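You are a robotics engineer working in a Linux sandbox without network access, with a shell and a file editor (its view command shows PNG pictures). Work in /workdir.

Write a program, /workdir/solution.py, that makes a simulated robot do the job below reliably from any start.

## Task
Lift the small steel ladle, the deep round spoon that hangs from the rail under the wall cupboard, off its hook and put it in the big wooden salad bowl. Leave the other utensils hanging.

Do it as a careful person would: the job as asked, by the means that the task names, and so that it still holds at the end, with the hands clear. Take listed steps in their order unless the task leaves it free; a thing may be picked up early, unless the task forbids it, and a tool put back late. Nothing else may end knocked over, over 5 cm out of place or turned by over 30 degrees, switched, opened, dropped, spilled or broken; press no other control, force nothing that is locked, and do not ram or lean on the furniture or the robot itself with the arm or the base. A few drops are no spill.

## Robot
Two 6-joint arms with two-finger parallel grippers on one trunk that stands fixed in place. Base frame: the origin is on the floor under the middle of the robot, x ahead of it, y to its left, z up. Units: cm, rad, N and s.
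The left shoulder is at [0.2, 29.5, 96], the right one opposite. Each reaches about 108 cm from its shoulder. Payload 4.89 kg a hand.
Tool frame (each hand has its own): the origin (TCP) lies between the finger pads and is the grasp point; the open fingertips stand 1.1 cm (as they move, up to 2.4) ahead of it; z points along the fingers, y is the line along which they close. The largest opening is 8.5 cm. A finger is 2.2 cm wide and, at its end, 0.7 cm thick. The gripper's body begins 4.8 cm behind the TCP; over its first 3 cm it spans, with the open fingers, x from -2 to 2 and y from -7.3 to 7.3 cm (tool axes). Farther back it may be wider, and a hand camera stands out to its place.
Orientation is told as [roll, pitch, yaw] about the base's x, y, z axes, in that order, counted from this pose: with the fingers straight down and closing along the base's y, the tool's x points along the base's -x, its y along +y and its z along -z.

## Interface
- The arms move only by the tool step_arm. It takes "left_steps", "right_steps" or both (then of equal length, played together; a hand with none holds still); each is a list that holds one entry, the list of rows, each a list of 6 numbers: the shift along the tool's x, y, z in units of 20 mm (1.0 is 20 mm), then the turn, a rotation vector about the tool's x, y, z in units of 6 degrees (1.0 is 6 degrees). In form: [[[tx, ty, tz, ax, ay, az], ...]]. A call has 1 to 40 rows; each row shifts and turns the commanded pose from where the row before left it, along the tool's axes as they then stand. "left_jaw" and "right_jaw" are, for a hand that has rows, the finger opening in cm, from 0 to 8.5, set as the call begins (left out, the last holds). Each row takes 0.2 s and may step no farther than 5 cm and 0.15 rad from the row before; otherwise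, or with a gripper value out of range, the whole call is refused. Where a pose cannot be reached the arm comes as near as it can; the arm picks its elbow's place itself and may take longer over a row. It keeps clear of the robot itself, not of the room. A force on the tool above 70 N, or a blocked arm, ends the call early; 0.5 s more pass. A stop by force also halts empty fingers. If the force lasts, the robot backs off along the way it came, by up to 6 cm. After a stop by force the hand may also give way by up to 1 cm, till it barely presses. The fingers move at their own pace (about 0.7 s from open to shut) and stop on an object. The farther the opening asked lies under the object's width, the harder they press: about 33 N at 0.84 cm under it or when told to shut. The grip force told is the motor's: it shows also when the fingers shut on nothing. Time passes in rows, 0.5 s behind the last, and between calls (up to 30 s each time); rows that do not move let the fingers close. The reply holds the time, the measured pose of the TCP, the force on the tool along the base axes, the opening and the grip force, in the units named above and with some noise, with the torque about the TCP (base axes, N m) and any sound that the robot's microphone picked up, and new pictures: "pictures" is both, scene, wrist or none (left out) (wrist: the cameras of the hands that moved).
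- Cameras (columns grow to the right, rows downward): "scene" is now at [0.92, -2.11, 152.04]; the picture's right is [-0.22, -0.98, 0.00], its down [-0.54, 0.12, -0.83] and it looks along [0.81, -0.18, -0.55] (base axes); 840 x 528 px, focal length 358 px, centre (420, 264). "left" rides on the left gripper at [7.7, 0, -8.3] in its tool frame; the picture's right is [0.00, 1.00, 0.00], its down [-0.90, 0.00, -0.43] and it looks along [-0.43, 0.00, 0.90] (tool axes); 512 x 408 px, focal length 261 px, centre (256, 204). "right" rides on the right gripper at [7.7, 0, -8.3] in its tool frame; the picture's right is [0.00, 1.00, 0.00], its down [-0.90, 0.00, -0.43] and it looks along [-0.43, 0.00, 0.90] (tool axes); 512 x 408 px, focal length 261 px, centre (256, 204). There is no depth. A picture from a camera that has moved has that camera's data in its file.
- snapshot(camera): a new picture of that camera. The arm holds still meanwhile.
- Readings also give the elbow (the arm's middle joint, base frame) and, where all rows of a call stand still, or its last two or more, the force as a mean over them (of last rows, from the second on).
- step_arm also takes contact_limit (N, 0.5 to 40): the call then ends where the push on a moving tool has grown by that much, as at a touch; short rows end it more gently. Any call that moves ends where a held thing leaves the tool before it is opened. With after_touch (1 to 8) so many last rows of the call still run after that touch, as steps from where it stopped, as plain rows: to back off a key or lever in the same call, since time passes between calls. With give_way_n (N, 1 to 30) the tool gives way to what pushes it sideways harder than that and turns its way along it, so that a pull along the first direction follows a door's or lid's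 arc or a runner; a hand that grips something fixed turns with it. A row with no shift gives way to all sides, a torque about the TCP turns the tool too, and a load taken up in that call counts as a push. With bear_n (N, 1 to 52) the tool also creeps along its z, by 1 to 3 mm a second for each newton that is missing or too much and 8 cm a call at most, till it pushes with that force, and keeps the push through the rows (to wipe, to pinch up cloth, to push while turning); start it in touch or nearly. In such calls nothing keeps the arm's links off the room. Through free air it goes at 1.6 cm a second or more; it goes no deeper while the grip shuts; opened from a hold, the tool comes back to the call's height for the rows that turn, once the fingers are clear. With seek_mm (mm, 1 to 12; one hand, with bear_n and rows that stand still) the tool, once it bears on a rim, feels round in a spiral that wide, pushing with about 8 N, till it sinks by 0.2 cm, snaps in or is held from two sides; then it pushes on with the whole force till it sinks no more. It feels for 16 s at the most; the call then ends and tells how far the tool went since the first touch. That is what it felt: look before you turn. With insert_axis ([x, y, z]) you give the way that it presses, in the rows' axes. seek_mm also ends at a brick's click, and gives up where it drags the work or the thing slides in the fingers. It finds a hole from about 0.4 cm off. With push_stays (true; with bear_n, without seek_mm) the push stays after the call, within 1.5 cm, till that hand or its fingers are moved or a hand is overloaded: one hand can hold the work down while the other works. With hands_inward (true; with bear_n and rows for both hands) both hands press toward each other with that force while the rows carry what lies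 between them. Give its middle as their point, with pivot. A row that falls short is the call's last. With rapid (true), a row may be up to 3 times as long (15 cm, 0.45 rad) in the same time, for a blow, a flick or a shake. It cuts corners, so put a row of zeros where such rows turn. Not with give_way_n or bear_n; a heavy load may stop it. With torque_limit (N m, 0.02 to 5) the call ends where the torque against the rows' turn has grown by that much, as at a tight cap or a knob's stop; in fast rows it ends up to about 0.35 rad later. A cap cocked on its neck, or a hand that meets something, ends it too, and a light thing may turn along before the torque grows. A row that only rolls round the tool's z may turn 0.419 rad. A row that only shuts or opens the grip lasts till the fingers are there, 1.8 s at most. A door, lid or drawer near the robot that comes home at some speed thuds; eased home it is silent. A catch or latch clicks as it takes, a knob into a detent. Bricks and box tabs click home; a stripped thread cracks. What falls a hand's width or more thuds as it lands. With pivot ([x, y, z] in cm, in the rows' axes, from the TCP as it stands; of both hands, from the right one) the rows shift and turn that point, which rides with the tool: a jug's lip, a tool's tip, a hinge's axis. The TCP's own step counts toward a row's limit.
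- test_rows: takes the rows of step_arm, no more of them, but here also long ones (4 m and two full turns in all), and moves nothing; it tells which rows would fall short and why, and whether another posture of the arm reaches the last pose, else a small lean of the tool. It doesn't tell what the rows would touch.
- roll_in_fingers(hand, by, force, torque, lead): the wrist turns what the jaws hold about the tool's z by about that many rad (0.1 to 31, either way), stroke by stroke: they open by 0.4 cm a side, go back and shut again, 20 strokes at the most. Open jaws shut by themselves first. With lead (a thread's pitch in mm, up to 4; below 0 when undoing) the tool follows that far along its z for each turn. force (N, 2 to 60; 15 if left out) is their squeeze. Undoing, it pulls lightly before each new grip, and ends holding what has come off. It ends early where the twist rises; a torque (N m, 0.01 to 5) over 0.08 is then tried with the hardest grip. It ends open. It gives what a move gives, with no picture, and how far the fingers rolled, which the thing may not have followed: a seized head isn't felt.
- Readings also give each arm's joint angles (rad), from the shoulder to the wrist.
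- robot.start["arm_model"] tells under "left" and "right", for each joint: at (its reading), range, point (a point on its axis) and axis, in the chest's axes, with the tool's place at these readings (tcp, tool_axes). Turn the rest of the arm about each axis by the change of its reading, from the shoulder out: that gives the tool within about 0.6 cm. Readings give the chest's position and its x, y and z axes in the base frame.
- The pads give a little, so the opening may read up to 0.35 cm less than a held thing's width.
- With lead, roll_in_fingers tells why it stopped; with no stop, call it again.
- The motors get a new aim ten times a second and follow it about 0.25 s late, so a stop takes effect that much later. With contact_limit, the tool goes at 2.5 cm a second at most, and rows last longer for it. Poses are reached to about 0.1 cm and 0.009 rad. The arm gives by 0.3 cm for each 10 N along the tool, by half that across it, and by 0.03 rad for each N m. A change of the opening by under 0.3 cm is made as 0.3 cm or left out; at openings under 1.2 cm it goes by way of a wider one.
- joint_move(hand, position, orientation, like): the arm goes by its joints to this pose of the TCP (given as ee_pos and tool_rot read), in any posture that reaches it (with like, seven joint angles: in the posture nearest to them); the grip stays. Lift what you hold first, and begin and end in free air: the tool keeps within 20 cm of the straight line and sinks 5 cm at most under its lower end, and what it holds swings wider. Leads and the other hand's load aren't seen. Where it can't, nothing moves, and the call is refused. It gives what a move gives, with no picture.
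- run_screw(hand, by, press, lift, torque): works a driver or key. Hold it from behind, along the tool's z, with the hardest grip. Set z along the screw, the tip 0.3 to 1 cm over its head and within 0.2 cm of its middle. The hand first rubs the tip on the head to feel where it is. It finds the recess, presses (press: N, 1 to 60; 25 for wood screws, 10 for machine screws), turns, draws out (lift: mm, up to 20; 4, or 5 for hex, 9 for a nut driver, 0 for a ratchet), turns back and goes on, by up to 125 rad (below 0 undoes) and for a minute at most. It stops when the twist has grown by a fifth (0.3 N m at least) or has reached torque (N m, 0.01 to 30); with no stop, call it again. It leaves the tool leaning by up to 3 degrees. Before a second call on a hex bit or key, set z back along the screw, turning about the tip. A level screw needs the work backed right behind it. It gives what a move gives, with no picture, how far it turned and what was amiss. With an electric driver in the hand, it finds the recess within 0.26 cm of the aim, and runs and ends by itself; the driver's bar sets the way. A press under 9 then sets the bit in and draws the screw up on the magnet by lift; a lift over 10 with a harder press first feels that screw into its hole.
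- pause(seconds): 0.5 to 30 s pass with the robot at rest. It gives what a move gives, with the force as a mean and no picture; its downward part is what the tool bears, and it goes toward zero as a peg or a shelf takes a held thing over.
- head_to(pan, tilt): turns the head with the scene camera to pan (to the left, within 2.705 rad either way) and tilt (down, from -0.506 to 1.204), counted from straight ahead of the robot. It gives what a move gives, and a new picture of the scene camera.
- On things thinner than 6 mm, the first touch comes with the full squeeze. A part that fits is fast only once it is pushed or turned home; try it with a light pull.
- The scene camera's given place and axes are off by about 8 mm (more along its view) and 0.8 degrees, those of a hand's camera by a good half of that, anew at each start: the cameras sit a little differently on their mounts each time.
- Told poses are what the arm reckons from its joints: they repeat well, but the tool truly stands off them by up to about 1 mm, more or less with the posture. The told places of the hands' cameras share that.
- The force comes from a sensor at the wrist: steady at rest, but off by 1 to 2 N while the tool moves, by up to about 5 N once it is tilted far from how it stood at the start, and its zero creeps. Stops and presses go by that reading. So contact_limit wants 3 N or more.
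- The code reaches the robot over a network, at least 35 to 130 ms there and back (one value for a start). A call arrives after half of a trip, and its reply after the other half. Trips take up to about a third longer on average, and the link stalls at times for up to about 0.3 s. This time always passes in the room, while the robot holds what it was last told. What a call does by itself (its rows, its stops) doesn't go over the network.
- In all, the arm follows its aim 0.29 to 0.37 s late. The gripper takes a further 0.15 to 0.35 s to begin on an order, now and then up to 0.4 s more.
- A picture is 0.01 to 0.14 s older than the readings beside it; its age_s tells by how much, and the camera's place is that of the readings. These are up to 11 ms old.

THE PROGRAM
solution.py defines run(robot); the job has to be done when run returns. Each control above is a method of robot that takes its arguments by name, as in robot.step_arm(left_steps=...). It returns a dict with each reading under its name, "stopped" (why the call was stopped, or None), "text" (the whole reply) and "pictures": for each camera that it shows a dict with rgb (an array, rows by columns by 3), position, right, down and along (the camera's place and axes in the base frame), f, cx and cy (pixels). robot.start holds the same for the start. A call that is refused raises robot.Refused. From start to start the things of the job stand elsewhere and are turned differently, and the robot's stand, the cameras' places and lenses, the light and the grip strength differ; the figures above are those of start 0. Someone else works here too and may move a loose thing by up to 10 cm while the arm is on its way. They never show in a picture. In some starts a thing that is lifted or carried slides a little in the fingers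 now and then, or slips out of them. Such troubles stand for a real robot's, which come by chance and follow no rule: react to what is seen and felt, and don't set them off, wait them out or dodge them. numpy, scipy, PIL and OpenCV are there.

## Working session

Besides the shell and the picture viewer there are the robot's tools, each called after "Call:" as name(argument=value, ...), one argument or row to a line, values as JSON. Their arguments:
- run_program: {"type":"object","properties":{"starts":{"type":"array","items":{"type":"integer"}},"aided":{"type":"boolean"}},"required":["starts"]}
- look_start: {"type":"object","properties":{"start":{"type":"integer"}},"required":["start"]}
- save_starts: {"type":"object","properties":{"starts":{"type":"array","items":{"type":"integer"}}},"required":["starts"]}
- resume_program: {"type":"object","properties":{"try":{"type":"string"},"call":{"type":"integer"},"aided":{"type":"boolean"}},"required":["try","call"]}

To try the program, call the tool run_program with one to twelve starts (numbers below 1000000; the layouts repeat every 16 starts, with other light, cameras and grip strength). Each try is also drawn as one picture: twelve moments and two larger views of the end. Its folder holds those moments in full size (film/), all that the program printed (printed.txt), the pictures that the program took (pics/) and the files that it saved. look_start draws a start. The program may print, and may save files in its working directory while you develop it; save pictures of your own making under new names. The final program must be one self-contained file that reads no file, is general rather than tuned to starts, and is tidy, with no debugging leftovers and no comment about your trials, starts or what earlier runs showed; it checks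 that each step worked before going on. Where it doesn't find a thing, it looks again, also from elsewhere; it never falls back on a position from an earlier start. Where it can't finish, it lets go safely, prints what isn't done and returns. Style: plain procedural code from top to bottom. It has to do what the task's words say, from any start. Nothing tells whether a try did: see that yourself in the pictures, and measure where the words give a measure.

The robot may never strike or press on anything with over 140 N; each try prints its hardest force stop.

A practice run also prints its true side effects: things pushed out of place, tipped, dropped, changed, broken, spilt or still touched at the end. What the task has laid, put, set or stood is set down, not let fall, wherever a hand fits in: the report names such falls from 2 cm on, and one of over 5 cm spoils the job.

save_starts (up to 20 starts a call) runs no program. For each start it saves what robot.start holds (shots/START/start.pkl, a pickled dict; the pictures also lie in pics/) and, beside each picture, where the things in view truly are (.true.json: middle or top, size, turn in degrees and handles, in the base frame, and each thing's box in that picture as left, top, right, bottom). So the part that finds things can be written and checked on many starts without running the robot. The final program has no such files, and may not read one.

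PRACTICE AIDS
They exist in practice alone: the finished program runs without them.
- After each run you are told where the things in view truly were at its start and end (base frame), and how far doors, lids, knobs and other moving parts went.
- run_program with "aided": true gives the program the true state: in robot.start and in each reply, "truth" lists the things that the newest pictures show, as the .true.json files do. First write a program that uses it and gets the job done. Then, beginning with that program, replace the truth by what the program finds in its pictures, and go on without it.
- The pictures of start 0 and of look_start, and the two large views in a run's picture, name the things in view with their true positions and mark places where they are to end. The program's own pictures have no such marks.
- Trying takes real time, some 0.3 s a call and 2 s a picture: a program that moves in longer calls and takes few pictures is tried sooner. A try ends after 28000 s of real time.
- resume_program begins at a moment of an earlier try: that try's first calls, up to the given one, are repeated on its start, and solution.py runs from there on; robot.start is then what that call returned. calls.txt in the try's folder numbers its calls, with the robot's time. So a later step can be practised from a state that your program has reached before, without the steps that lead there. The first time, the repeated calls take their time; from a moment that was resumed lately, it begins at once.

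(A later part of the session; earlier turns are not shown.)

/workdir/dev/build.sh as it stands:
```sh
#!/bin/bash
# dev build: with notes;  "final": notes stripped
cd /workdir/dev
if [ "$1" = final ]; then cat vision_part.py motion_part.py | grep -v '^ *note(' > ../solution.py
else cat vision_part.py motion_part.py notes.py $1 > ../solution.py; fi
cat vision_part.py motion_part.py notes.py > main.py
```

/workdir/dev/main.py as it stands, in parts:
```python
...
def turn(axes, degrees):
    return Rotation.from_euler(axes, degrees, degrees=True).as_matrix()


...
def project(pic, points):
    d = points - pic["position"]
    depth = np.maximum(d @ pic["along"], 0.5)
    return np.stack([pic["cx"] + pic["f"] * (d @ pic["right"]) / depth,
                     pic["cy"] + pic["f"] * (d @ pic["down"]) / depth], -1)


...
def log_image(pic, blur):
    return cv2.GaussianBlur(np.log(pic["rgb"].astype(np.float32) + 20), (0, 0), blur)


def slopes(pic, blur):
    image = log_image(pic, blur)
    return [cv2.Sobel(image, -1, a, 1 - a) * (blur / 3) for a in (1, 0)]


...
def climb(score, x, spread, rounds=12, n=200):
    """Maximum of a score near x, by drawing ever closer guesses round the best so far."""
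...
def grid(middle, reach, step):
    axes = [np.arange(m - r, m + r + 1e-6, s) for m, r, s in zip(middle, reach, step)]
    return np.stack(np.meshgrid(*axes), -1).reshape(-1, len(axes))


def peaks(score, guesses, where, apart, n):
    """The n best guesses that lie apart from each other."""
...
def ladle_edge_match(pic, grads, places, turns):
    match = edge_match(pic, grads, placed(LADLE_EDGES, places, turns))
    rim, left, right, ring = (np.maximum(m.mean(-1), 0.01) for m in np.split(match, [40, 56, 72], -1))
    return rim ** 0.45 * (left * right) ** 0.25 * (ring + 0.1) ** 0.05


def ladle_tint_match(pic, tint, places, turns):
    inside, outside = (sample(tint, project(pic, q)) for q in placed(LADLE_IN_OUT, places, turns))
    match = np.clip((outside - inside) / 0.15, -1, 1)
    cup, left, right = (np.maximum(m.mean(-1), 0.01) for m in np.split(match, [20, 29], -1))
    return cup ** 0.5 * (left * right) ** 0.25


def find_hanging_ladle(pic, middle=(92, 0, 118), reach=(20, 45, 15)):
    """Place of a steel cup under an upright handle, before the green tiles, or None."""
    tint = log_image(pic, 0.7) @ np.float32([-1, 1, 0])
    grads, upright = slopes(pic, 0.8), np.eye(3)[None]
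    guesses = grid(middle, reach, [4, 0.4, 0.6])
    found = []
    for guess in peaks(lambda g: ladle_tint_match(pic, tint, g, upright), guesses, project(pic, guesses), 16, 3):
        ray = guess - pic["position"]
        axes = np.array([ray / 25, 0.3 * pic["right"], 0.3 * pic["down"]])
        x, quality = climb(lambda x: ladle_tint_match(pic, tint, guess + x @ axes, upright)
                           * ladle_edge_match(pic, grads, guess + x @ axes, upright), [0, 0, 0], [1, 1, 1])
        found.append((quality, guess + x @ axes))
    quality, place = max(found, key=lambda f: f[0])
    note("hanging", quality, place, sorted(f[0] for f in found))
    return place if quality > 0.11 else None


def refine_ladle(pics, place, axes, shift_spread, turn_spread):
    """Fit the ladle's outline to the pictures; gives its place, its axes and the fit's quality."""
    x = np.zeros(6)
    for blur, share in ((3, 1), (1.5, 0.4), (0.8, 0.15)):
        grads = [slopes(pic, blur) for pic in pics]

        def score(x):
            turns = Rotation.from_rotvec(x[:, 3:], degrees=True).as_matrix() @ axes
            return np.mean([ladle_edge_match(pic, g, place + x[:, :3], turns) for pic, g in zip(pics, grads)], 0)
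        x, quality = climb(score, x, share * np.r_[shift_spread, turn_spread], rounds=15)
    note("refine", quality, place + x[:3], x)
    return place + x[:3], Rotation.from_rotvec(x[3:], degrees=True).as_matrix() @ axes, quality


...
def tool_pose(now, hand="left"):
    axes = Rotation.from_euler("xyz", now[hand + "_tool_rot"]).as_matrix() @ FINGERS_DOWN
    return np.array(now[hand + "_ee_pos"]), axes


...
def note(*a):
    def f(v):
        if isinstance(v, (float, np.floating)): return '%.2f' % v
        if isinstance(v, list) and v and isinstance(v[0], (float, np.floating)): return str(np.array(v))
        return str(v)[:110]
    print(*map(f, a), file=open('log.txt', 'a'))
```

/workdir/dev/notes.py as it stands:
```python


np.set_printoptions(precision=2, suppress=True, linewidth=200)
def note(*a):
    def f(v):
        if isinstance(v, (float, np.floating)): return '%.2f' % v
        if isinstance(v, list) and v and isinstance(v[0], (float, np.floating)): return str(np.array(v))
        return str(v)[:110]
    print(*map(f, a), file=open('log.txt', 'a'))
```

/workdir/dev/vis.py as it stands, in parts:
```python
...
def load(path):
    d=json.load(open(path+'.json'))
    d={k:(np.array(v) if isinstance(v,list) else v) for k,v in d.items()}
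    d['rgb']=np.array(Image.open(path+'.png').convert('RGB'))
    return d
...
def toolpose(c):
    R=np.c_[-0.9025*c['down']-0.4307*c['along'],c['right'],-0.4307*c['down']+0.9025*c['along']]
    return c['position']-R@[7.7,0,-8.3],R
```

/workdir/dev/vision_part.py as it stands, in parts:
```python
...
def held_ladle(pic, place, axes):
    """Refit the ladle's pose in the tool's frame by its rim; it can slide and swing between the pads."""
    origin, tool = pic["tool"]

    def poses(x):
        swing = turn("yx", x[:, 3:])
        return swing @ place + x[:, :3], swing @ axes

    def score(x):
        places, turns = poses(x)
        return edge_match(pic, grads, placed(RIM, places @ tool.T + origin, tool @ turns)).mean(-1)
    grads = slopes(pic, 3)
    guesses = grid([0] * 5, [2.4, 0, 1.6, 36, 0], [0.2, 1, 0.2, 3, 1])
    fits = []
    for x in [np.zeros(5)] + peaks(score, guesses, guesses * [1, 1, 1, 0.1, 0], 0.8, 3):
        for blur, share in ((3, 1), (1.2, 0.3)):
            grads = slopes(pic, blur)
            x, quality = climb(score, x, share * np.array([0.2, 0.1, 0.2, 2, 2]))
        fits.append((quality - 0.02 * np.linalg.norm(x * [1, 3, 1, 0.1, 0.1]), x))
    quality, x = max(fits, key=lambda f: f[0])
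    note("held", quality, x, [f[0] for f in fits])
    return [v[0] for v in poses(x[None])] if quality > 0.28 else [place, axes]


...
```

Call:
run_program(
  starts=[3,0],
)

```text
start 3: the program ran to its end; ended at 162 s after 84 calls; force stops 0; side effects: none; picture: runs/020_start3/film.png
truly, at the start (base frame, cm): small ladle middle [92.5, 0.2, 122.6], turned -90.0 degrees; wooden salad bowl middle [51.2, 9.0, 91.5], turned -90.0 degrees; paper towel box door middle [77.6, 11.9, 134.3], turned to 0.0 degrees (shut 0.0, open 100.0)
truly, at the end (base frame, cm): small ladle middle [53.9, 8.6, 91.7], turned -93.0 degrees; wooden salad bowl middle [51.2, 9.0, 91.5], turned -90.0 degrees
truly, parts that move: paper towel box door turns from 0 (shut) to 100 (open) degrees: 0 at the start, 0 to 0 on the way, 0 at the end; first screen leaf turns from 0 (shut) to 165 (open) degrees: 0 at the start, 0 to 0 on the way, 0 at the end; ninth rack link turns from 0 (shut) to 85 (open) degrees: -0 at the start, -0 to -0 on the way, -0 at the end; eighth rack link turns from 0 (shut) to 85 (open) degrees: -0 at the start, -0 to -0 on the way, -0 at the end; seventh rack link turns from 0 (shut) to 85 (open) degrees: 0 at the start, 0 to 0 on the way, 0 at the end; second screen leaf turns from 0 (shut) to 85 (open) degrees: 0 at the start, 0 to 0 on the way, 0 at the end; silicone tipped tongs arm turns from 0 (shut) to 12 (open) degrees: -0 at the start, -0 to -0 on the way, -0 at the end; third screen leaf turns from 0 (shut) to 165 (open) degrees: -0 at the start, -0 to -0 on the way, -0 at the end
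Done: the ladle lies in the bowl.

start 0: the program ran to its end; ended at 135 s after 88 calls; force stops 0; side effects: none; picture: runs/020_start0/film.png
truly, at the start (base frame, cm): small ladle middle [97.5, -4.8, 122.6], turned -90.0 degrees; wooden salad bowl middle [54.6, 4.0, 91.5], turned -90.0 degrees
truly, at the end (base frame, cm): small ladle middle [57.2, 3.9, 91.6], turned -92.0 degrees; wooden salad bowl middle [54.6, 4.0, 91.5], turned -90.0 degrees
truly, parts that move: paper towel box door turns from 0 (shut) to 100 (open) degrees: 0 at the start, 0 to 0 on the way, 0 at the end; first screen leaf turns from 0 (shut) to 165 (open) degrees: 0 at the start, 0 to 0 on the way, 0 at the end; second screen leaf turns from 0 (shut) to 85 (open) degrees: 0 at the start, 0 to 0 on the way, 0 at the end; silicone tipped tongs arm turns from 0 (shut) to 12 (open) degrees: -0 at the start, -0 to -0 on the way, -0 at the end; ninth rack link turns from 0 (shut) to 85 (open) degrees: -0 at the start, -0 to -0 on the way, -0 at the end; third screen leaf turns from 0 (shut) to 165 (open) degrees: -0 at the start, -0 to -0 on the way, -0 at the end; eighth rack link turns from 0 (shut) to 85 (open) degrees: -0 at the start, -0 to -0 on the way, -0 at the end; seventh rack link turns from 0 (shut) to 85 (open) degrees: 0 at the start, 0 to 0 on the way, 0 at the end
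Done: the ladle lies in the bowl.
```

```bash
cd /workdir/runs; for s in 3 0; do echo == $s; grep -E '^(GRIP|jaw|refine|hanging|filled|touch|yaw|lag)|stopped' 020_start$s/log.txt | cut -c1-170; done
cd ../dev; cat > fC.py <<'E'

_unhook = unhook; _n = [0]
def unhook(robot, now, held):
    """first: too little lift, so that the ring catches"""
    global move
    _n[0] += 1
    _move = move
    z0 = tool_pose(now)[0][2]
    def m(robot, now, place, axes, stride=3.0, hand="left", **o):
        if o.get("contact_limit") == 8 and _n[0] == 1: place = np.r_[place[:2], min(place[2], z0 + 0.6)]
        return _move(robot, now, place, axes, stride, hand, **o)
    move = m
    r = _unhook(robot, now, held)
    move = _move
    note("UNHOOK", _n[0], r is not None)
    return r
E
./build.sh fC.py
```

```text
== 3
hanging 0.28 [ 85.98  -0.57 120.14] [0.02 0.03 0.28]
hanging 0.38 [ 92.16  -0.11 116.75] [0.01 0.18 0.38]
hanging 0.41 [ 92.31   0.14 116.11] [0.41 0.41 0.41]
refine 0.41 [ 92.64   0.06 116.22] [ 0.33 -0.08  0.11  0.12 -0.81  2.7 ]
yaw 0
jaw 4 4.03 0.00 None
refine 0.40 [ 92.51   0.08 116.21] [-0.13  0.02 -0.02 -0.16  0.97 -0.85]
jaw 0 0.00 21.40 None
jaw 4 4.00 0.00 None
GRIP 1 False
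filled 0.00
hanging 0.27 [ 85.98  -0.58 120.14] [0.02 0.02 0.27]
hanging 0.38 [ 91.4    0.25 116.12] [0.37 0.38 0.38]
hanging 0.40 [ 93.17   0.1  116.31] [0.2 0.4 0.4]
refine 0.39 [ 92.43   0.09 116.21] [-0.74 -0.   -0.1   0.03  0.2   2.44]
yaw 0
jaw 4 4.00 0.10 None
refine 0.39 [ 92.55   0.08 116.22] [ 0.12 -0.01  0.01 -0.07 -0.4  -0.54]
jaw 0 0.00 24.10 None
jaw 4 4.00 0.00 None
GRIP 2 False
filled 0.00
hanging 0.24 [ 92.16  -0.7  117.91] [0.02 0.02 0.24]
hanging 0.33 [ 93.57  -0.16 116.33] [0.01 0.33 0.33]
hanging 0.29 [ 95.99  -0.18 117.06] [0.25 0.29 0.29]
refine 0.30 [ 96.19  -0.16 116.93] [ 0.2   0.02 -0.12  0.52 -1.57  0.22]
yaw 0
jaw 4 3.97 0.20 None
refine 0.26 [ 95.45  -0.11 116.92] [-0.74  0.05 -0.02 -0.51  2.32 -3.4 ]
jaw 0 0.47 27.70 None
jaw 4 4.00 0.10 None
GRIP 3 False
filled 0.00
hanging 0.23 [ 93.35  -0.72 117.5 ] [0.01 0.02 0.23]
hanging 0.29 [ 97.69  -0.47 116.86] [0.28 0.29 0.29]
hanging 0.27 [ 96.21  -0.31 117.23] [0.19 0.26 0.27]
refine 0.32 [ 94.75   0.11 116.7 ] [-1.46  0.42 -0.53  1.27 -2.58 -8.22]
yaw 0
jaw 4 4.03 0.20 None
refine 0.40 [ 92.52   0.56 116.25] [-2.23  0.45 -0.45  1.42  3.26 -6.52]
jaw 0 0.78 31.70 None
GRIP 4 True
lag 0.26
move left [52.53  8.18 87.91] [52.66  8.09 90.22] [-1.1 -1.8 -0.8] 0.78 31.50 stopped in row 33 (left hand): the force on the tool changed by as much as was asked; the co
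touch [ 0.13 -0.09 -0.19]
jaw 3 3.01 0.10 None
filled 6.05
== 0
hanging 0.21 [ 92.4   -2.41 116.21] [0.02 0.02 0.21]
hanging 0.38 [ 97.1   -5.22 116.64] [0.04 0.38 0.38]
hanging 0.42 [ 97.2   -4.81 116.08] [0.42 0.42 0.42]
refine 0.41 [ 97.2   -4.81 116.1 ] [-0.   -0.    0.02 -0.23 -0.59 -0.73]
yaw -6
jaw 4 4.00 0.10 None
refine 0.42 [ 97.37  -4.84 116.11] [ 0.17 -0.03  0.01 -0.3   0.36  0.59]
jaw 0 0.00 25.70 None
jaw 4 4.00 0.00 None
GRIP 1 False
filled 0.00
hanging 0.21 [ 92.61  -2.41 116.15] [0.02 0.02 0.21]
hanging 0.38 [ 98.85  -5.08 116.35] [0.02 0.37 0.38]
hanging 0.45 [ 97.25  -4.81 116.06] [0.45 0.45 0.45]
refine 0.42 [ 97.36  -4.85 116.08] [ 0.11 -0.04  0.02 -0.76 -0.69 -0.84]
yaw -6
jaw 4 4.00 0.00 None
refine 0.42 [ 97.36  -4.85 116.09] [ 0.01 -0.    0.01  0.07  0.3   0.35]
jaw 0 0.00 26.60 None
jaw 4 4.00 0.00 None
GRIP 2 False
filled 0.00
hanging 0.25 [ 91.63  -2.58 116.51] [0.02 0.02 0.25]
hanging 0.29 [ 96.9   -4.77 116.19] [0.26 0.26 0.29]
hanging 0.29 [100.22  -5.11 116.66] [0.15 0.29 0.29]
refine 0.31 [ 99.35  -5.33 116.74] [-0.86 -0.22  0.08 -1.02  3.56 -0.48]
yaw -10
jaw 4 4.05 0.00 None
refine 0.39 [ 97.39  -4.6  116.13] [ -1.97   0.73  -0.61   0.67  -3.53 -12.89]
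jaw 0 0.77 32.50 None
GRIP 3 True
lag 0.54
move left [55.96  3.65 88.  ] [55.76  3.53 90.33] [-0.2  0.8 -1.1] 0.77 33.10 stopped in row 34 (left hand): the force on the tool changed by as much as was asked; the co
touch [-0.2  -0.12 -0.17]
jaw 3 3.04 0.10 None
filled 3.38
```

Call:
run_program(
  starts=[4,2,9],
)

```text
start 4: the program ran to its end; ended at 106 s after 54 calls; force stops 1, the hardest at 88 N; side effects: none; picture: runs/021_start4/film.png
truly, at the start (base frame, cm): small ladle middle [92.5, -4.8, 122.6], turned -90.0 degrees; wooden salad bowl middle [51.0, 4.0, 91.5], turned -90.0 degrees; paper towel box door middle [77.6, 6.9, 134.3], turned to 0.0 degrees (shut 0.0, open 100.0)
truly, at the end (base frame, cm): small ladle middle [53.5, 4.0, 91.5], turned -89.0 degrees; wooden salad bowl middle [51.0, 4.0, 91.5], turned -90.0 degrees
truly, parts that move: paper towel box door turns from 0 (shut) to 100 (open) degrees: 0 at the start, 0 to 0 on the way, 0 at the end; ninth rack link turns from 0 (shut) to 85 (open) degrees: -0 at the start, -0 to -0 on the way, -0 at the end; eighth rack link turns from 0 (shut) to 85 (open) degrees: -0 at the start, -0 to -0 on the way, -0 at the end; seventh rack link turns from 0 (shut) to 85 (open) degrees: 0 at the start, 0 to 0 on the way, 0 at the end; sixth rack link turns from 0 (shut) to 85 (open) degrees: -0 at the start, -0 to -0 on the way, -0 at the end; first screen leaf turns from 0 (shut) to 165 (open) degrees: 0 at the start, 0 to 0 on the way, 0 at the end; second screen leaf turns from 0 (shut) to 85 (open) degrees: 0 at the start, 0 to 0 on the way, 0 at the end; silicone tipped tongs arm turns from 0 (shut) to 12 (open) degrees: -0 at the start, -0 to -0 on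 the way, -0 at the end
Done: the ladle lies in the bowl.

start 2: the program ran to its end; ended at 163 s after 110 calls; force stops 0; side effects: none; picture: runs/021_start2/film.png
truly, at the start (base frame, cm): small ladle middle [97.5, -4.8, 122.6], turned -90.0 degrees; wooden salad bowl middle [56.2, 12.9, 91.5], turned -87.0 degrees
truly, at the end (base frame, cm): small ladle middle [97.6, -5.1, 122.6], turned -67.0 degrees; wooden salad bowl middle [56.2, 12.9, 91.5], turned -87.0 degrees
truly, parts that move: paper towel box door turns from 0 (shut) to 100 (open) degrees: 0 at the start, 0 to 0 on the way, 0 at the end; first screen leaf turns from 0 (shut) to 165 (open) degrees: 0 at the start, 0 to 0 on the way, 0 at the end; second screen leaf turns from 0 (shut) to 85 (open) degrees: 0 at the start, 0 to 0 on the way, 0 at the end; silicone tipped tongs arm turns from 0 (shut) to 12 (open) degrees: -0 at the start, -0 to -0 on the way, -0 at the end; third screen leaf turns from 0 (shut) to 165 (open) degrees: -0 at the start, -0 to -0 on the way, -0 at the end; ninth rack link turns from 0 (shut) to 85 (open) degrees: -0 at the start, -0 to -0 on the way, -0 at the end; eighth rack link turns from 0 (shut) to 85 (open) degrees: -0 at the start, -0 to -0 on the way, -0 at the end
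Not done: the ladle isn't laid in the bowl (the ladle couldn't be taken off its hook).

start 9: the program ran to its end; ended at 105 s after 54 calls; force stops 1, the hardest at 87 N; side effects: none; picture: runs/021_start9/film.png
truly, at the start (base frame, cm): small ladle middle [92.5, -4.8, 122.6], turned -90.0 degrees; wooden salad bowl middle [52.1, 7.0, 91.5], turned 101.0 degrees; paper towel box door middle [77.6, 6.9, 134.3], turned to 0.0 degrees (shut 0.0, open 100.0); first screen leaf middle [70.4, -14.0, 105.5], turned to 0.0 degrees (shut 0.0, open 165.0)
truly, at the end (base frame, cm): small ladle middle [55.0, 7.0, 91.7], turned -93.0 degrees; wooden salad bowl middle [52.1, 7.0, 91.5], turned 101.0 degrees
truly, parts that move: paper towel box door turns from 0 (shut) to 100 (open) degrees: 0 at the start, 0 to 0 on the way, 0 at the end; first screen leaf turns from 0 (shut) to 165 (open) degrees: 0 at the start, 0 to 0 on the way, 0 at the end; ninth rack link turns from 0 (shut) to 85 (open) degrees: -0 at the start, -0 to -0 on the way, -0 at the end; eighth rack link turns from 0 (shut) to 85 (open) degrees: -0 at the start, -0 to -0 on the way, -0 at the end; seventh rack link turns from 0 (shut) to 85 (open) degrees: 0 at the start, 0 to 0 on the way, 0 at the end; sixth rack link turns from 0 (shut) to 85 (open) degrees: -0 at the start, -0 to -0 on the way, -0 at the end; second screen leaf turns from 0 (shut) to 85 (open) degrees: 0 at the start, 0 to 0 on the way, 0 at the end; silicone tipped tongs arm turns from 0 (shut) to 12 (open) degrees: -0 at the start, -0 to -0 on the way, -0 at the end
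Done: the ladle lies in the bowl.
```

```bash
cd /workdir/runs; for s in 4 2; do echo == $s; grep -vE '^(bowl)' 021_start$s/log.txt | grep -vE 'move.*None$' | cut -c1-190; done; echo; grep -A12 '^jaw 0' 021_start4/log.txt | head -16 | cut -c1-190
```

```text
== 4
hanging 0.27 [ 86.96  -4.51 118.15] [0.04 0.06 0.27]
hanging 0.36 [ 91.15  -4.22 115.8 ] [0.02 0.1  0.36]
hanging 0.38 [ 92.17  -4.72 116.02] [0.38 0.38 0.38]
refine 0.37 [ 91.98  -4.65 115.98] [-0.19  0.07 -0.04  0.31  0.11 -0.82]
yaw 0
jaw 4 4.01 0.20 None
refine 0.36 [ 92.55  -4.74 116.11] [ 0.58 -0.1   0.14 -0.03 -0.92  1.65]
jaw 0 0.77 21.30 None
held 0.12 [-0.28 -0.05  0.17 32.84  1.34] [0.08 0.12 0.12 0.12]
lag 0.00
move left [ 83.34  -5.31 117.86] [ 86.11  -4.76 121.15] [-5.6  1.5  0.8] 0.67 20.70 stopped in row 5 (left hand): the force on the tool passed its limit at 88 N (the readings are from after 
move left [ 69.34  -4.81 116.86] [ 79.12  -4.66 119.56] [-4.6  2.3  1.5] 0.00 17.00 stopped in row 4 (left hand): the held thing left the tool; the commanded pose is now the measured one
UNHOOK 1 True
jaw 3 3.00 0.10 None
filled 0.00
hanging 0.23 [ 89.31  -4.56 117.2 ] [0.04 0.06 0.23]
hanging 0.33 [ 91.83  -4.55 115.92] [0.03 0.08 0.33]
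hanging 0.34 [ 92.35  -4.61 116.03] [0.34 0.34 0.34]
refine 0.38 [ 92.29  -4.73 116.  ] [-0.07 -0.11 -0.03 -1.29 -0.56  0.18]
yaw 0
jaw 4 4.03 0.10 None
refine 0.38 [ 92.64  -4.82 116.14] [ 0.35 -0.09  0.14  0.19  0.4   2.14]
jaw 0 0.77 21.10 None
held 0.39 [-0.05  0.06 -0.06  1.38 -2.06] [0.38 0.39 0.29 0.21]
lag 0.20
UNHOOK 2 True
held 0.34 [ 0.11 -0.05 -0.02 -4.24 -4.92] [0.33 0.33 0.26 0.34]
move left [52.23  4.19 88.03] [52.25  4.08 90.14] [-1.4 -0.1  0.1] 0.77 21.30 stopped in row 34 (left hand): the force on the tool changed by as much as was asked; the commanded pose now l
touch [ 0.02 -0.11 -0.39]
jaw 3 3.05 0.00 None
filled 3.53
== 2
hanging 0.22 [ 93.5   -5.53 115.41] [0.01 0.03 0.22]
hanging 0.39 [ 96.31  -4.17 116.26] [0.03 0.39 0.39]
hanging 0.40 [ 97.81  -4.63 116.27] [0.4 0.4 0.4]
refine 0.40 [ 97.58  -4.57 116.24] [-0.23  0.06 -0.03  0.68  0.38  3.11]
yaw -7
jaw 4 4.05 0.00 None
refine 0.37 [ 97.73  -4.66 116.23] [ 0.15 -0.09 -0.02 -0.42 -1.03 -1.06]
jaw 0 0.77 45.00 None
move left [ 93.56  -4.4  121.6 ] [ 93.64  -4.3  121.91] [ 5.1 -2.5  2. ] 0.44 41.20 stopped in row 10 (left hand): the force on the tool changed by as much as was asked; the commanded pose n
jaw 4 4.00 0.10 None
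UNHOOK 1 False
filled 0.00
hanging 0.24 [ 91.07  -5.42 116.62] [0.01 0.03 0.24]
hanging 0.31 [102.66  -4.64 116.96] [0.01 0.04 0.31]
hanging 0.21 [ 98.67  -4.69 116.09] [0.07 0.21 0.21]
refine 0.40 [ 97.63  -4.75 116.25] [-1.04 -0.06  0.17  1.37  0.13 15.89]
yaw -6
jaw 4 4.00 0.10 None
refine 0.37 [ 97.56  -4.84 116.17] [-0.07 -0.09 -0.08 -0.4  -0.46  0.82]
jaw 0 0.48 40.70 None
jaw 4 4.00 0.10 None
filled 0.00
hanging 0.21 [ 91.86  -5.35 116.4 ] [0.01 0.02 0.21]
hanging 0.25 [104.77  -4.46 117.29] [0.02 0.2  0.25]
hanging 0.19 [101.8   -4.46 117.14] [0.04 0.19 0.19]
refine 0.33 [100.74  -4.45 117.15] [-1.07  0.01  0.01  1.35  7.22  7.48]
yaw -10
jaw 4 4.05 0.00 None
refine 0.24 [ 99.73  -4.41 117.03] [-1.01  0.04 -0.12  0.97  2.    0.1 ]
filled 0.00
hanging 0.21 [ 91.84  -5.35 116.42] [0.01 0.04 0.21]
hanging 0.23 [103.07  -4.34 117.02] [0.04 0.2  0.23]
hanging 0.21 [101.86  -4.55 117.25] [0.21 0.21 0.21]
refine 0.32 [101.03  -4.52 117.25] [-0.83  0.04  0.01  1.58  7.44  9.25]
yaw -10
jaw 4 4.00 0.00 None
refine 0.24 [100.91  -4.59 117.3 ] [-0.12 -0.07  0.05  1.1   0.29  2.44]
filled 0.00

jaw 0 0.77 21.30 None
move left [ 93.34  -4.81 121.41] [ 93.37  -4.82 121.42] [-5.1  2.   1. ] 0.77 20.70 None
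move left [ 91.24  -4.81 121.46] [ 91.25  -4.83 121.46] [-3.2  1.6  1.7] 0.77 20.60 None
move left [ 88.34  -4.81 121.46] [ 88.34  -4.83 121.48] [-2.8  2.1  4. ] 0.77 20.80 None
held 0.12 [-0.28 -0.05  0.17 32.84  1.34] [0.08 0.12 0.12 0.12]
lag 0.00
move left [ 83.34  -5.31 117.86] [ 86.11  -4.76 121.15] [-5.6  1.5  0.8] 0.67 20.70 stopped in row 5 (left hand): the force on the tool passed its limit at 88 N (the readings are from after 
move left [ 69.34  -4.81 116.86] [ 79.12  -4.66 119.56] [-4.6  2.3  1.5] 0.00 17.00 stopped in row 4 (left hand): the held thing left the tool; the commanded pose is now the measured one
UNHOOK 1 True
jaw 3 3.00 0.10 None
move left [ 62.    -4.67 119.56] [ 62.03  -4.6  119.54] [-4.4  1.   1. ] 3.00 0.00 None
move left [ 48  22 124] [ 47.95  21.92 123.9 ] [-2.1  0.2  1.1] 3.00 0.10 None
move left [ 34  38 128] [ 33.96  37.97 128.12] [ 0.  -0.4  0.1] 8.52 0.20 None
--
jaw 0 0.77 21.10 None
move left [ 93.48  -4.69 121.45] [ 93.5   -4.78 121.45] [-4.7  2.3  0.7] 0.77 21.10 None
```

View /workdir/runs/021_start2/film.png

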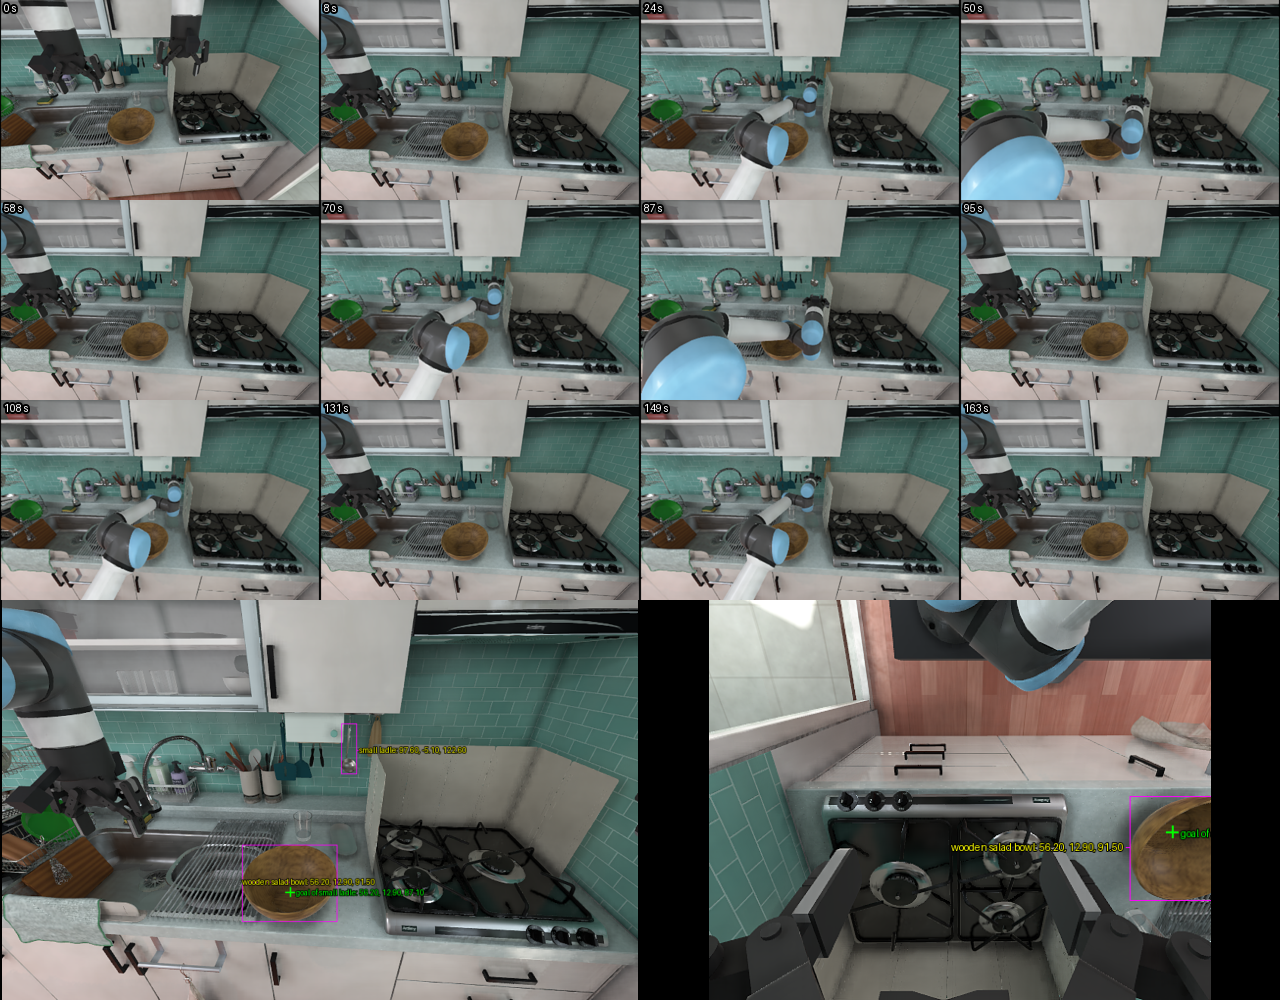

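```bash
cd /workdir/runs; for f in 0{08,09,10,11,12,17,19}_*/log.txt; do grep '^held' $f | head -1 | awk '{print $2}'; done | sort -n | tr '\n' ' '; echo; for f in 0{08,09,10,11,12,17,19}_*/log.txt; do grep '^lag' $f | head -1 | awk '{print $2}'; done | sort -n | tr '\n' ' '; echo; ls 021_start2/pics 021_start4/pics | grep left.png | tr '\n' ' '; cat ../dev/vis.py | head -60; cat ../dev/t3.py ../dev/t4.py
```

```text
0.31 0.33 0.34 0.34 0.36 0.36 0.36 0.36 0.37 0.37 0.37 0.38 0.38 0.39 0.39 0.39 0.39 0.39 0.39 0.39 0.39 0.39 0.39 0.39 0.40 0.40 0.40 0.40 0.40 0.40 0.41 0.41 0.41 0.41 0.41 0.41 0.41 0.42 0.42 0.42 0.42 0.42 0.43 0.43 0.43 0.43 0.43 0.43 0.43 0.43 0.44 0.44 0.44 0.44 0.44 0.45 0.45 0.45 0.45 0.45 0.47 
-0.62 -0.31 -0.26 -0.25 -0.23 -0.23 -0.22 -0.18 -0.18 -0.11 -0.06 -0.03 -0.02 0.10 0.11 0.12 0.19 0.27 0.34 0.34 0.42 0.45 
000_left.png 009_left.png 011_left.png 023_left.png 048_left.png 050_left.png 061_left.png 078_left.png 080_left.png 095_left.png 107_left.png 110_left.png 124_left.png 000_left.png 009_left.png 011_left.png 016_left.png 024_left.png 040_left.png 042_left.png 047_left.png 055_left.png 061_left.png import json, numpy as np, cv2
from PIL import Image, ImageDraw
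np.set_printoptions(precision=2,suppress=True,linewidth=160)
def load(path):
    d=json.load(open(path+'.json'))
    d={k:(np.array(v) if isinstance(v,list) else v) for k,v in d.items()}
    d['rgb']=np.array(Image.open(path+'.png').convert('RGB'))
    return d
def proj(c,P):
    d=np.asarray(P,float)-c['position']; z=d@c['along']
    return np.stack([c['cx']+c['f']*(d@c['right'])/z,c['cy']+c['f']*(d@c['down'])/z],-1)
def ray(c,u,v):
    r=c['along']+c['right']*(u-c['cx'])/c['f']+c['down']*(v-c['cy'])/c['f']; return r/np.linalg.norm(r)
def tri(obs):
    A=np.zeros((3,3));b=np.zeros(3)
    for c,u,v in obs:
        r=ray(c,u,v);M=np.eye(3)-np.outer(r,r);A+=M;b+=M@c['position']
    P=np.linalg.solve(A,b); return P,[proj(c,P)-[u,v] for c,u,v in obs]
def rect(c,origin,e1,e2,n1,n2,res):
    """view of the plane origin+a*e1+b*e2"""
    a,b=np.meshgrid((np.arange(n1)+.5)*res,(np.arange(n2)+.5)*res)
    P=np.array(origin)+a[...,None]*np.array(e1)+b[...,None]*np.array(e2)
    uv=(proj(c,P)-0.5).astype(np.float32)
    return cv2.remap(c['rgb'],uv[...,0],uv[...,1],cv2.INTER_CUBIC)
def grid(im,l1,l2,res,step=1):
    I=Image.fromarray(im);D=ImageDraw.Draw(I,'RGBA')
    (a0,sa),(b0,sb)=l1,l2
    for k in range(-200,200,step):
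        x=(k-a0)*sa/res
        if 0<=x<im.shape[1]: D.line([x,0,x,im.shape[0]],fill=(255,255,0,50));D.text((x+2,0),str(k))
        y=(k-b0)*sb/res
        if 0<=y<im.shape[0]: D.line([0,y,im.shape[1],y],fill=(255,255,0,50));D.text((0,y),str(k))
    return np.array(I)
def toolpose(c):
    R=np.c_[-0.9025*c['down']-0.4307*c['along'],c['right'],-0.4307*c['down']+0.9025*c['along']]
    return c['position']-R@[7.7,0,-8.3],R
from vis import *
import main as M
import glob,pickle,time,json
N=[]
M.note=lambda *a:N.append(a)
def wl(f):
    c=load(f[:-4]); c['tool']=toolpose(c); return c
for d in sorted(glob.glob('../runs/00[67]_*')):
    w=[wl(f) for f in sorted(glob.glob(d+'/pics/*left.png'))[1:]]
    sh=M.camera_shift(w[:2]); w=[M.shifted(x,sh) for x in w]
    ax=M.aim(-90,0).T; pl=np.array([0,0,1.15])-ax@M.GRIP_POINT
    print(d)
    for k in (4,5,6,7,8,9):
        t=time.time();M.held_ladle(w[k],pl,ax); print('   ','%.2f'%N[-1][1],N[-1][2],np.array(N[-1][3]),'%.1f'%(time.time()-t))
from vis import *
import main as M, glob, pickle
N=[]
M.note=lambda *a:N.append(a)
def share(c):
    b=M.find_bowl(c,*M.BOWL_ZONE)
    if b is None: return -1,-1
    g=M.grid([0,0,0],[13,13,0],[.25,.25,1]); g=g[np.linalg.norm(g,axis=1)<12.8]
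    w=M.sample(M.woodiness(c),M.project(c,(b+g)[None]))
    return round(float((w<0.3).mean()),3),round(float(N[-1][1]),2)
for d in sorted(glob.glob('../runs/009_*')+glob.glob('../runs/010_*')):
    sc=sorted(glob.glob(d+'/pics/*scene.png'))
    print(d[8:],share(load(sc[1][:-4])),share(load(sc[-1][:-4])))
for f in sorted(glob.glob('../runs/011_*/drop.pkl')):
    D=pickle.load(open(f,'rb')); print(f[8:-9],share(D['after']),[share(v) for v in D['views'][:1]])
```

```bash
cd /workdir/dev; cp vision_part.py vision_part_v1.py; cp motion_part.py motion_part_v1.py
python - <<'E'
s=open('vision_part.py').read()
a=s.index('def find_hanging_ladle'); b=s.index('def refine_ladle')
s=s[:a]+'''def find_hanging_ladle(pic, middle=(92, 0, 118), reach=(20, 45, 15)):
    """Place and axes of a steel cup under an upright handle, before the green tiles, or None."""
    tint = log_image(pic, 0.7) @ np.float32([-1, 1, 0])
    grads, upright = slopes(pic, 0.8), np.eye(3)[None]

    def score(x):
        places, turns = x[:, :3], turn("z", x[:, 3:].clip(-35, 35))
        match = ladle_tint_match(pic, tint, places, turns) * ladle_edge_match(pic, grads, places, turns)
        return match * (1 - abs(x[:, 3]) / 200)
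    guesses = grid(middle, reach, [4, 0.4, 0.6])
    found = []
    for guess in peaks(lambda g: ladle_tint_match(pic, tint, g, upright), guesses, project(pic, guesses), 16, 3):
        ways = np.eye(4)
        ways[:3, :3] = (guess - pic["position"]) / 25, 0.3 * pic["right"], 0.3 * pic["down"]
        step, quality = climb(lambda s: score([*guess, 0] + s @ ways), np.zeros(4), [1, 1, 1, 10], 15, 300)
        found.append((quality, [*guess, 0] + step @ ways))
    quality, x = max(found, key=lambda f: f[0])
    note("hanging", quality, x, sorted(f[0] for f in found))
    return (x[:3], turn("z", x[3])) if quality > 0.11 else None


'''+s[b:]
open('vision_part.py','w').write(s)
E
./build.sh
cat > t5.py <<'E'
from vis import *
import main as M, glob, time, json, re
N=[]
M.note=lambda *a:N.append(a)
def wl(f):
    c=load(f[:-4]); c['tool']=toolpose(c); return c
def go(f,mid,reach):
    t=time.time(); M.find_hanging_ladle(wl(f),np.array(mid),reach); print(f[8:], '%.2f'%N[-1][1],N[-1][2],np.array(N[-1][3]),'%.1fs'%(time.time()-t))
for k in ('009','011','048','050','078','080','107','110'):
    go('../runs/021_start2/pics/%s_left.png'%k,[95,-5,116.5],[12,7,7])
for f in sorted(glob.glob('../runs/020_start3/pics/*left.png'))[1:]:
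    go(f,[92,0,116.5],[12,7,7])
E
python t5.py
```

```text
021_start2/pics/009_left.png 0.39 [ 96.36  -4.2  116.27   2.21] [0.03 0.39 0.39] 0.2s
021_start2/pics/011_left.png 0.41 [ 96.7   -4.37 116.22   1.61] [0.41 0.41 0.41] 0.2s
021_start2/pics/048_left.png 0.37 [ 96.54  -4.45 116.28  14.87] [0.01 0.04 0.37] 0.2s
021_start2/pics/050_left.png 0.32 [ 96.93  -4.6  116.09  14.34] [0.32 0.32 0.32] 0.2s
021_start2/pics/078_left.png 0.35 [ 95.71  -4.48 116.16  26.42] [0.03 0.35 0.35] 0.2s
021_start2/pics/080_left.png 0.31 [ 96.59  -4.69 116.18  25.42] [0.31 0.31 0.31] 0.2s
021_start2/pics/107_left.png 0.34 [ 95.8   -4.48 116.18  27.04] [0.04 0.34 0.34] 0.2s
021_start2/pics/110_left.png 0.34 [ 96.74  -4.63 116.15  22.52] [0.34 0.34 0.34] 0.2s
020_start3/pics/008_left.png 0.38 [ 92.18  -0.11 116.74   0.01] [0.03 0.38 0.38] 0.2s
020_start3/pics/011_left.png 0.41 [ 92.55  -0.09 116.78  -0.94] [0.19 0.41 0.41] 0.2s
020_start3/pics/016_left.png 0.39 [ 92.84  -0.15 116.89   1.11] [0.21 0.39 0.39] 0.2s
020_start3/pics/032_left.png 0.38 [ 91.64   0.01 116.79  -0.81] [0.02 0.38 0.38] 0.2s
020_start3/pics/034_left.png 0.40 [ 93.4   -0.21 116.96   1.66] [0.09 0.4  0.4 ] 0.2s
020_start3/pics/039_left.png 0.40 [ 92.69  -0.12 116.82  -0.09] [0.4 0.4 0.4] 0.2s
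020_start3/pics/054_left.png 0.38 [ 92.11   0.17 116.72 -17.29] [0.02 0.37 0.38] 0.2s
020_start3/pics/056_left.png 0.34 [ 92.95   0.09 116.95 -13.77] [0.34 0.34 0.34] 0.2s
020_start3/pics/061_left.png 0.27 [ 93.32  -0.01 117.05 -14.42] [0.27 0.27 0.27] 0.2s
020_start3/pics/075_left.png 0.33 [ 93.22  -0.19 116.94  -7.46] [0.29 0.33 0.33] 0.2s
020_start3/pics/078_left.png 0.27 [ 96.67  -0.64 117.95   1.6 ] [0.24 0.27 0.27] 0.2s
020_start3/pics/083_left.png 0.23 [ 93.14  -0.11 117.01 -11.26] [0.16 0.23 0.23] 0.2s
020_start3/pics/090_left.png 0.10 [ 87.36  -0.14 119.01  -6.47] [0.02 0.08 0.1 ] 0.2s
020_start3/pics/095_left.png 0.02 [101.28   5.31 103.24  32.05] [0.01 0.01 0.02] 0.2s
```

```bash
cd /workdir/dev; cat > t6.py <<'E'
from vis import *
import main as M, glob, time, json, re
from multiprocessing import Pool
N=[]
M.note=lambda *a:N.append(a)
LAY={}
def wl(f):
    c=load(f[:-4]); c['tool']=toolpose(c); return c
def job(d):
    sc=sorted(glob.glob(d+'/pics/*scene.png')); w=sorted(glob.glob(d+'/pics/*left.png'))
    L=open(d+'/log.txt').read()
    ref=[l for l in L.split('\n') if l.startswith('refine')][1]
    true=np.array([float(v) for v in re.search(r'\[(.*?)\]',ref).group(1).split()])
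    out=[]
    r=M.find_hanging_ladle(load(sc[1][:-4])); out+= [N[-1][1], *(N[-1][2]-[*true,0])]; rough=N[-1][2][:3]
    M.find_hanging_ladle(load(sc[-1][:-4])); out+=[N[-1][1]]
    M.find_hanging_ladle(wl(w[1]),rough,[12,7,7]); out+=[N[-1][1], *(N[-1][2]-[*true,0])]
    M.find_hanging_ladle(wl(w[2]),N[-1][2][:3],[4,3,3]); out+=[N[-1][1], *(N[-1][2]-[*true,0])]
    return out
D=[d for k in ('009','010','012','017') for d in sorted(glob.glob('../runs/%s_*'%k))]
R=np.array(Pool(4).map(job,D))
print(len(R)); print('scene q,dx,dy,dz,yaw | neg q | far q,dx,dy,dz,yaw | near')
for p in (0,5,50,95,100): print(np.percentile(R,p,axis=0))
E
OMP_NUM_THREADS=1 python t6.py
```

```text
42
scene q,dx,dy,dz,yaw | neg q | far q,dx,dy,dz,yaw | near
[ 0.2  -6.36 -2.27 -5.59 -7.38  0.02  0.28 -2.01 -0.76 -0.66 -1.81  0.3  -1.85 -0.61 -0.64 -1.22]
[ 0.21 -4.75 -1.59 -2.23 -2.76  0.04  0.33 -1.54 -0.58 -0.52 -1.21  0.35 -1.28 -0.52 -0.53 -1.  ]
[ 0.25 -1.74  0.15  0.6  -0.02  0.09  0.39 -0.26  0.04  0.07  1.15  0.41 -0.4   0.07 -0.02 -0.01]
[0.3  6.9  1.28 2.14 3.84 0.12 0.45 0.95 0.46 0.79 3.21 0.47 0.56 0.55 0.61 1.6 ]
[0.3  9.58 2.09 2.55 4.01 0.14 0.45 1.51 0.69 0.82 4.54 0.49 1.25 0.76 0.86 2.  ]
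```

```bash
cd /workdir/dev; python - <<'E'
s=open('vision_part.py').read()
s=s.replace('''def find_hanging_ladle(pic, middle=(92, 0, 118), reach=(20, 45, 15)):''','''def find_hanging_ladle(pic, middle=(92, 0, 118), reach=(20, 45, 15), twist=0):''')
s=s.replace("np.zeros(4), [1, 1, 1, 10], 15, 300)","np.zeros(4), [1, 1, 1, twist], 15, 300)")
s=s.replace('''    return [v[0] for v in poses(x[None])] if quality > 0.28 else [place, axes]''','''    return [v[0] for v in poses(x[None])] if quality > 0.24 else None''')
s=s.replace('''    """Refit the ladle's pose in the tool's frame by its rim; it can slide and swing between the pads."""''','''    """The ladle's pose in the tool's frame, refitted by its rim as it may slide and swing; or None."""''')
open('vision_part.py','w').write(s)
s=open('t6.py').read()
s=s.replace("[12,7,7])","[12,7,7],10)").replace("[4,3,3])","[4,3,3],10)")
open('t6.py','w').write(s)
E
./build.sh; OMP_NUM_THREADS=1 python t6.py
```

```text
42
scene q,dx,dy,dz,yaw | neg q | far q,dx,dy,dz,yaw | near
[ 0.2  -8.16 -2.2  -2.88  0.    0.02  0.28 -1.98 -0.77 -0.66 -1.77  0.3  -1.88 -0.61 -0.65 -1.32]
[ 0.21 -5.45 -1.58 -2.2   0.    0.03  0.33 -1.56 -0.58 -0.52 -1.23  0.35 -1.28 -0.52 -0.53 -1.  ]
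[ 0.25 -1.94  0.13  0.52  0.    0.08  0.38 -0.29  0.05  0.07  1.14  0.41 -0.4   0.07 -0.01 -0.02]
[0.3  5.81 1.28 2.19 0.   0.12 0.45 0.95 0.46 0.78 3.23 0.47 0.67 0.56 0.61 1.6 ]
[0.3  7.16 2.09 2.58 0.   0.14 0.45 1.52 0.69 0.82 4.57 0.49 1.25 0.76 0.86 1.96]
```

```bash
cd /workdir/dev; cat > t7.py <<'E'
from vis import *
import main as M, glob, time, json, re
from multiprocessing import Pool
N=[]
M.note=lambda *a:N.append(a)
def job(d):
    sc=sorted(glob.glob(d+'/pics/*scene.png'))
    c=load(sc[-1][:-4]); M.find_hanging_ladle(c)
    q,x=N[-1][1],N[-1][2]
    uv=M.project(c,x[:3]).astype(int)
    im=cv2.copyMakeBorder(c['rgb'],60,60,60,60,cv2.BORDER_CONSTANT)[uv[1]:uv[1]+100,uv[0]+20:uv[0]+100]
    return q,x,d,im
D=[d for k in ('009','010','012','017') for d in sorted(glob.glob('../runs/%s_*'%k))]
R=sorted(Pool(4).map(job,D),key=lambda r:-r[0])[:8]
for r in R: print('%.2f'%r[0],r[1],r[2])
Image.fromarray(cv2.resize(np.hstack([r[3] for r in R]),None,fx=2,fy=2)).save('z.png')
E
OMP_NUM_THREADS=1 python t7.py
```

```text
0.14 [ 80.01  19.97 114.23   0.  ] ../runs/012_start48
0.12 [ 83.82  21.91 112.91   0.  ] ../runs/012_start64
0.12 [104.13  30.78 104.92   0.  ] ../runs/009_start25
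0.11 [102.62  30.39 105.64   0.  ] ../runs/017_start25
0.11 [ 81.86  21.98 113.71   0.  ] ../runs/010_start2002
0.11 [103.58  35.74 105.04   0.  ] ../runs/009_start19
0.10 [110.95  31.56 103.77   0.  ] ../runs/012_start66
0.10 [ 83.27  21.72 111.76   0.  ] ../runs/012_start80
```

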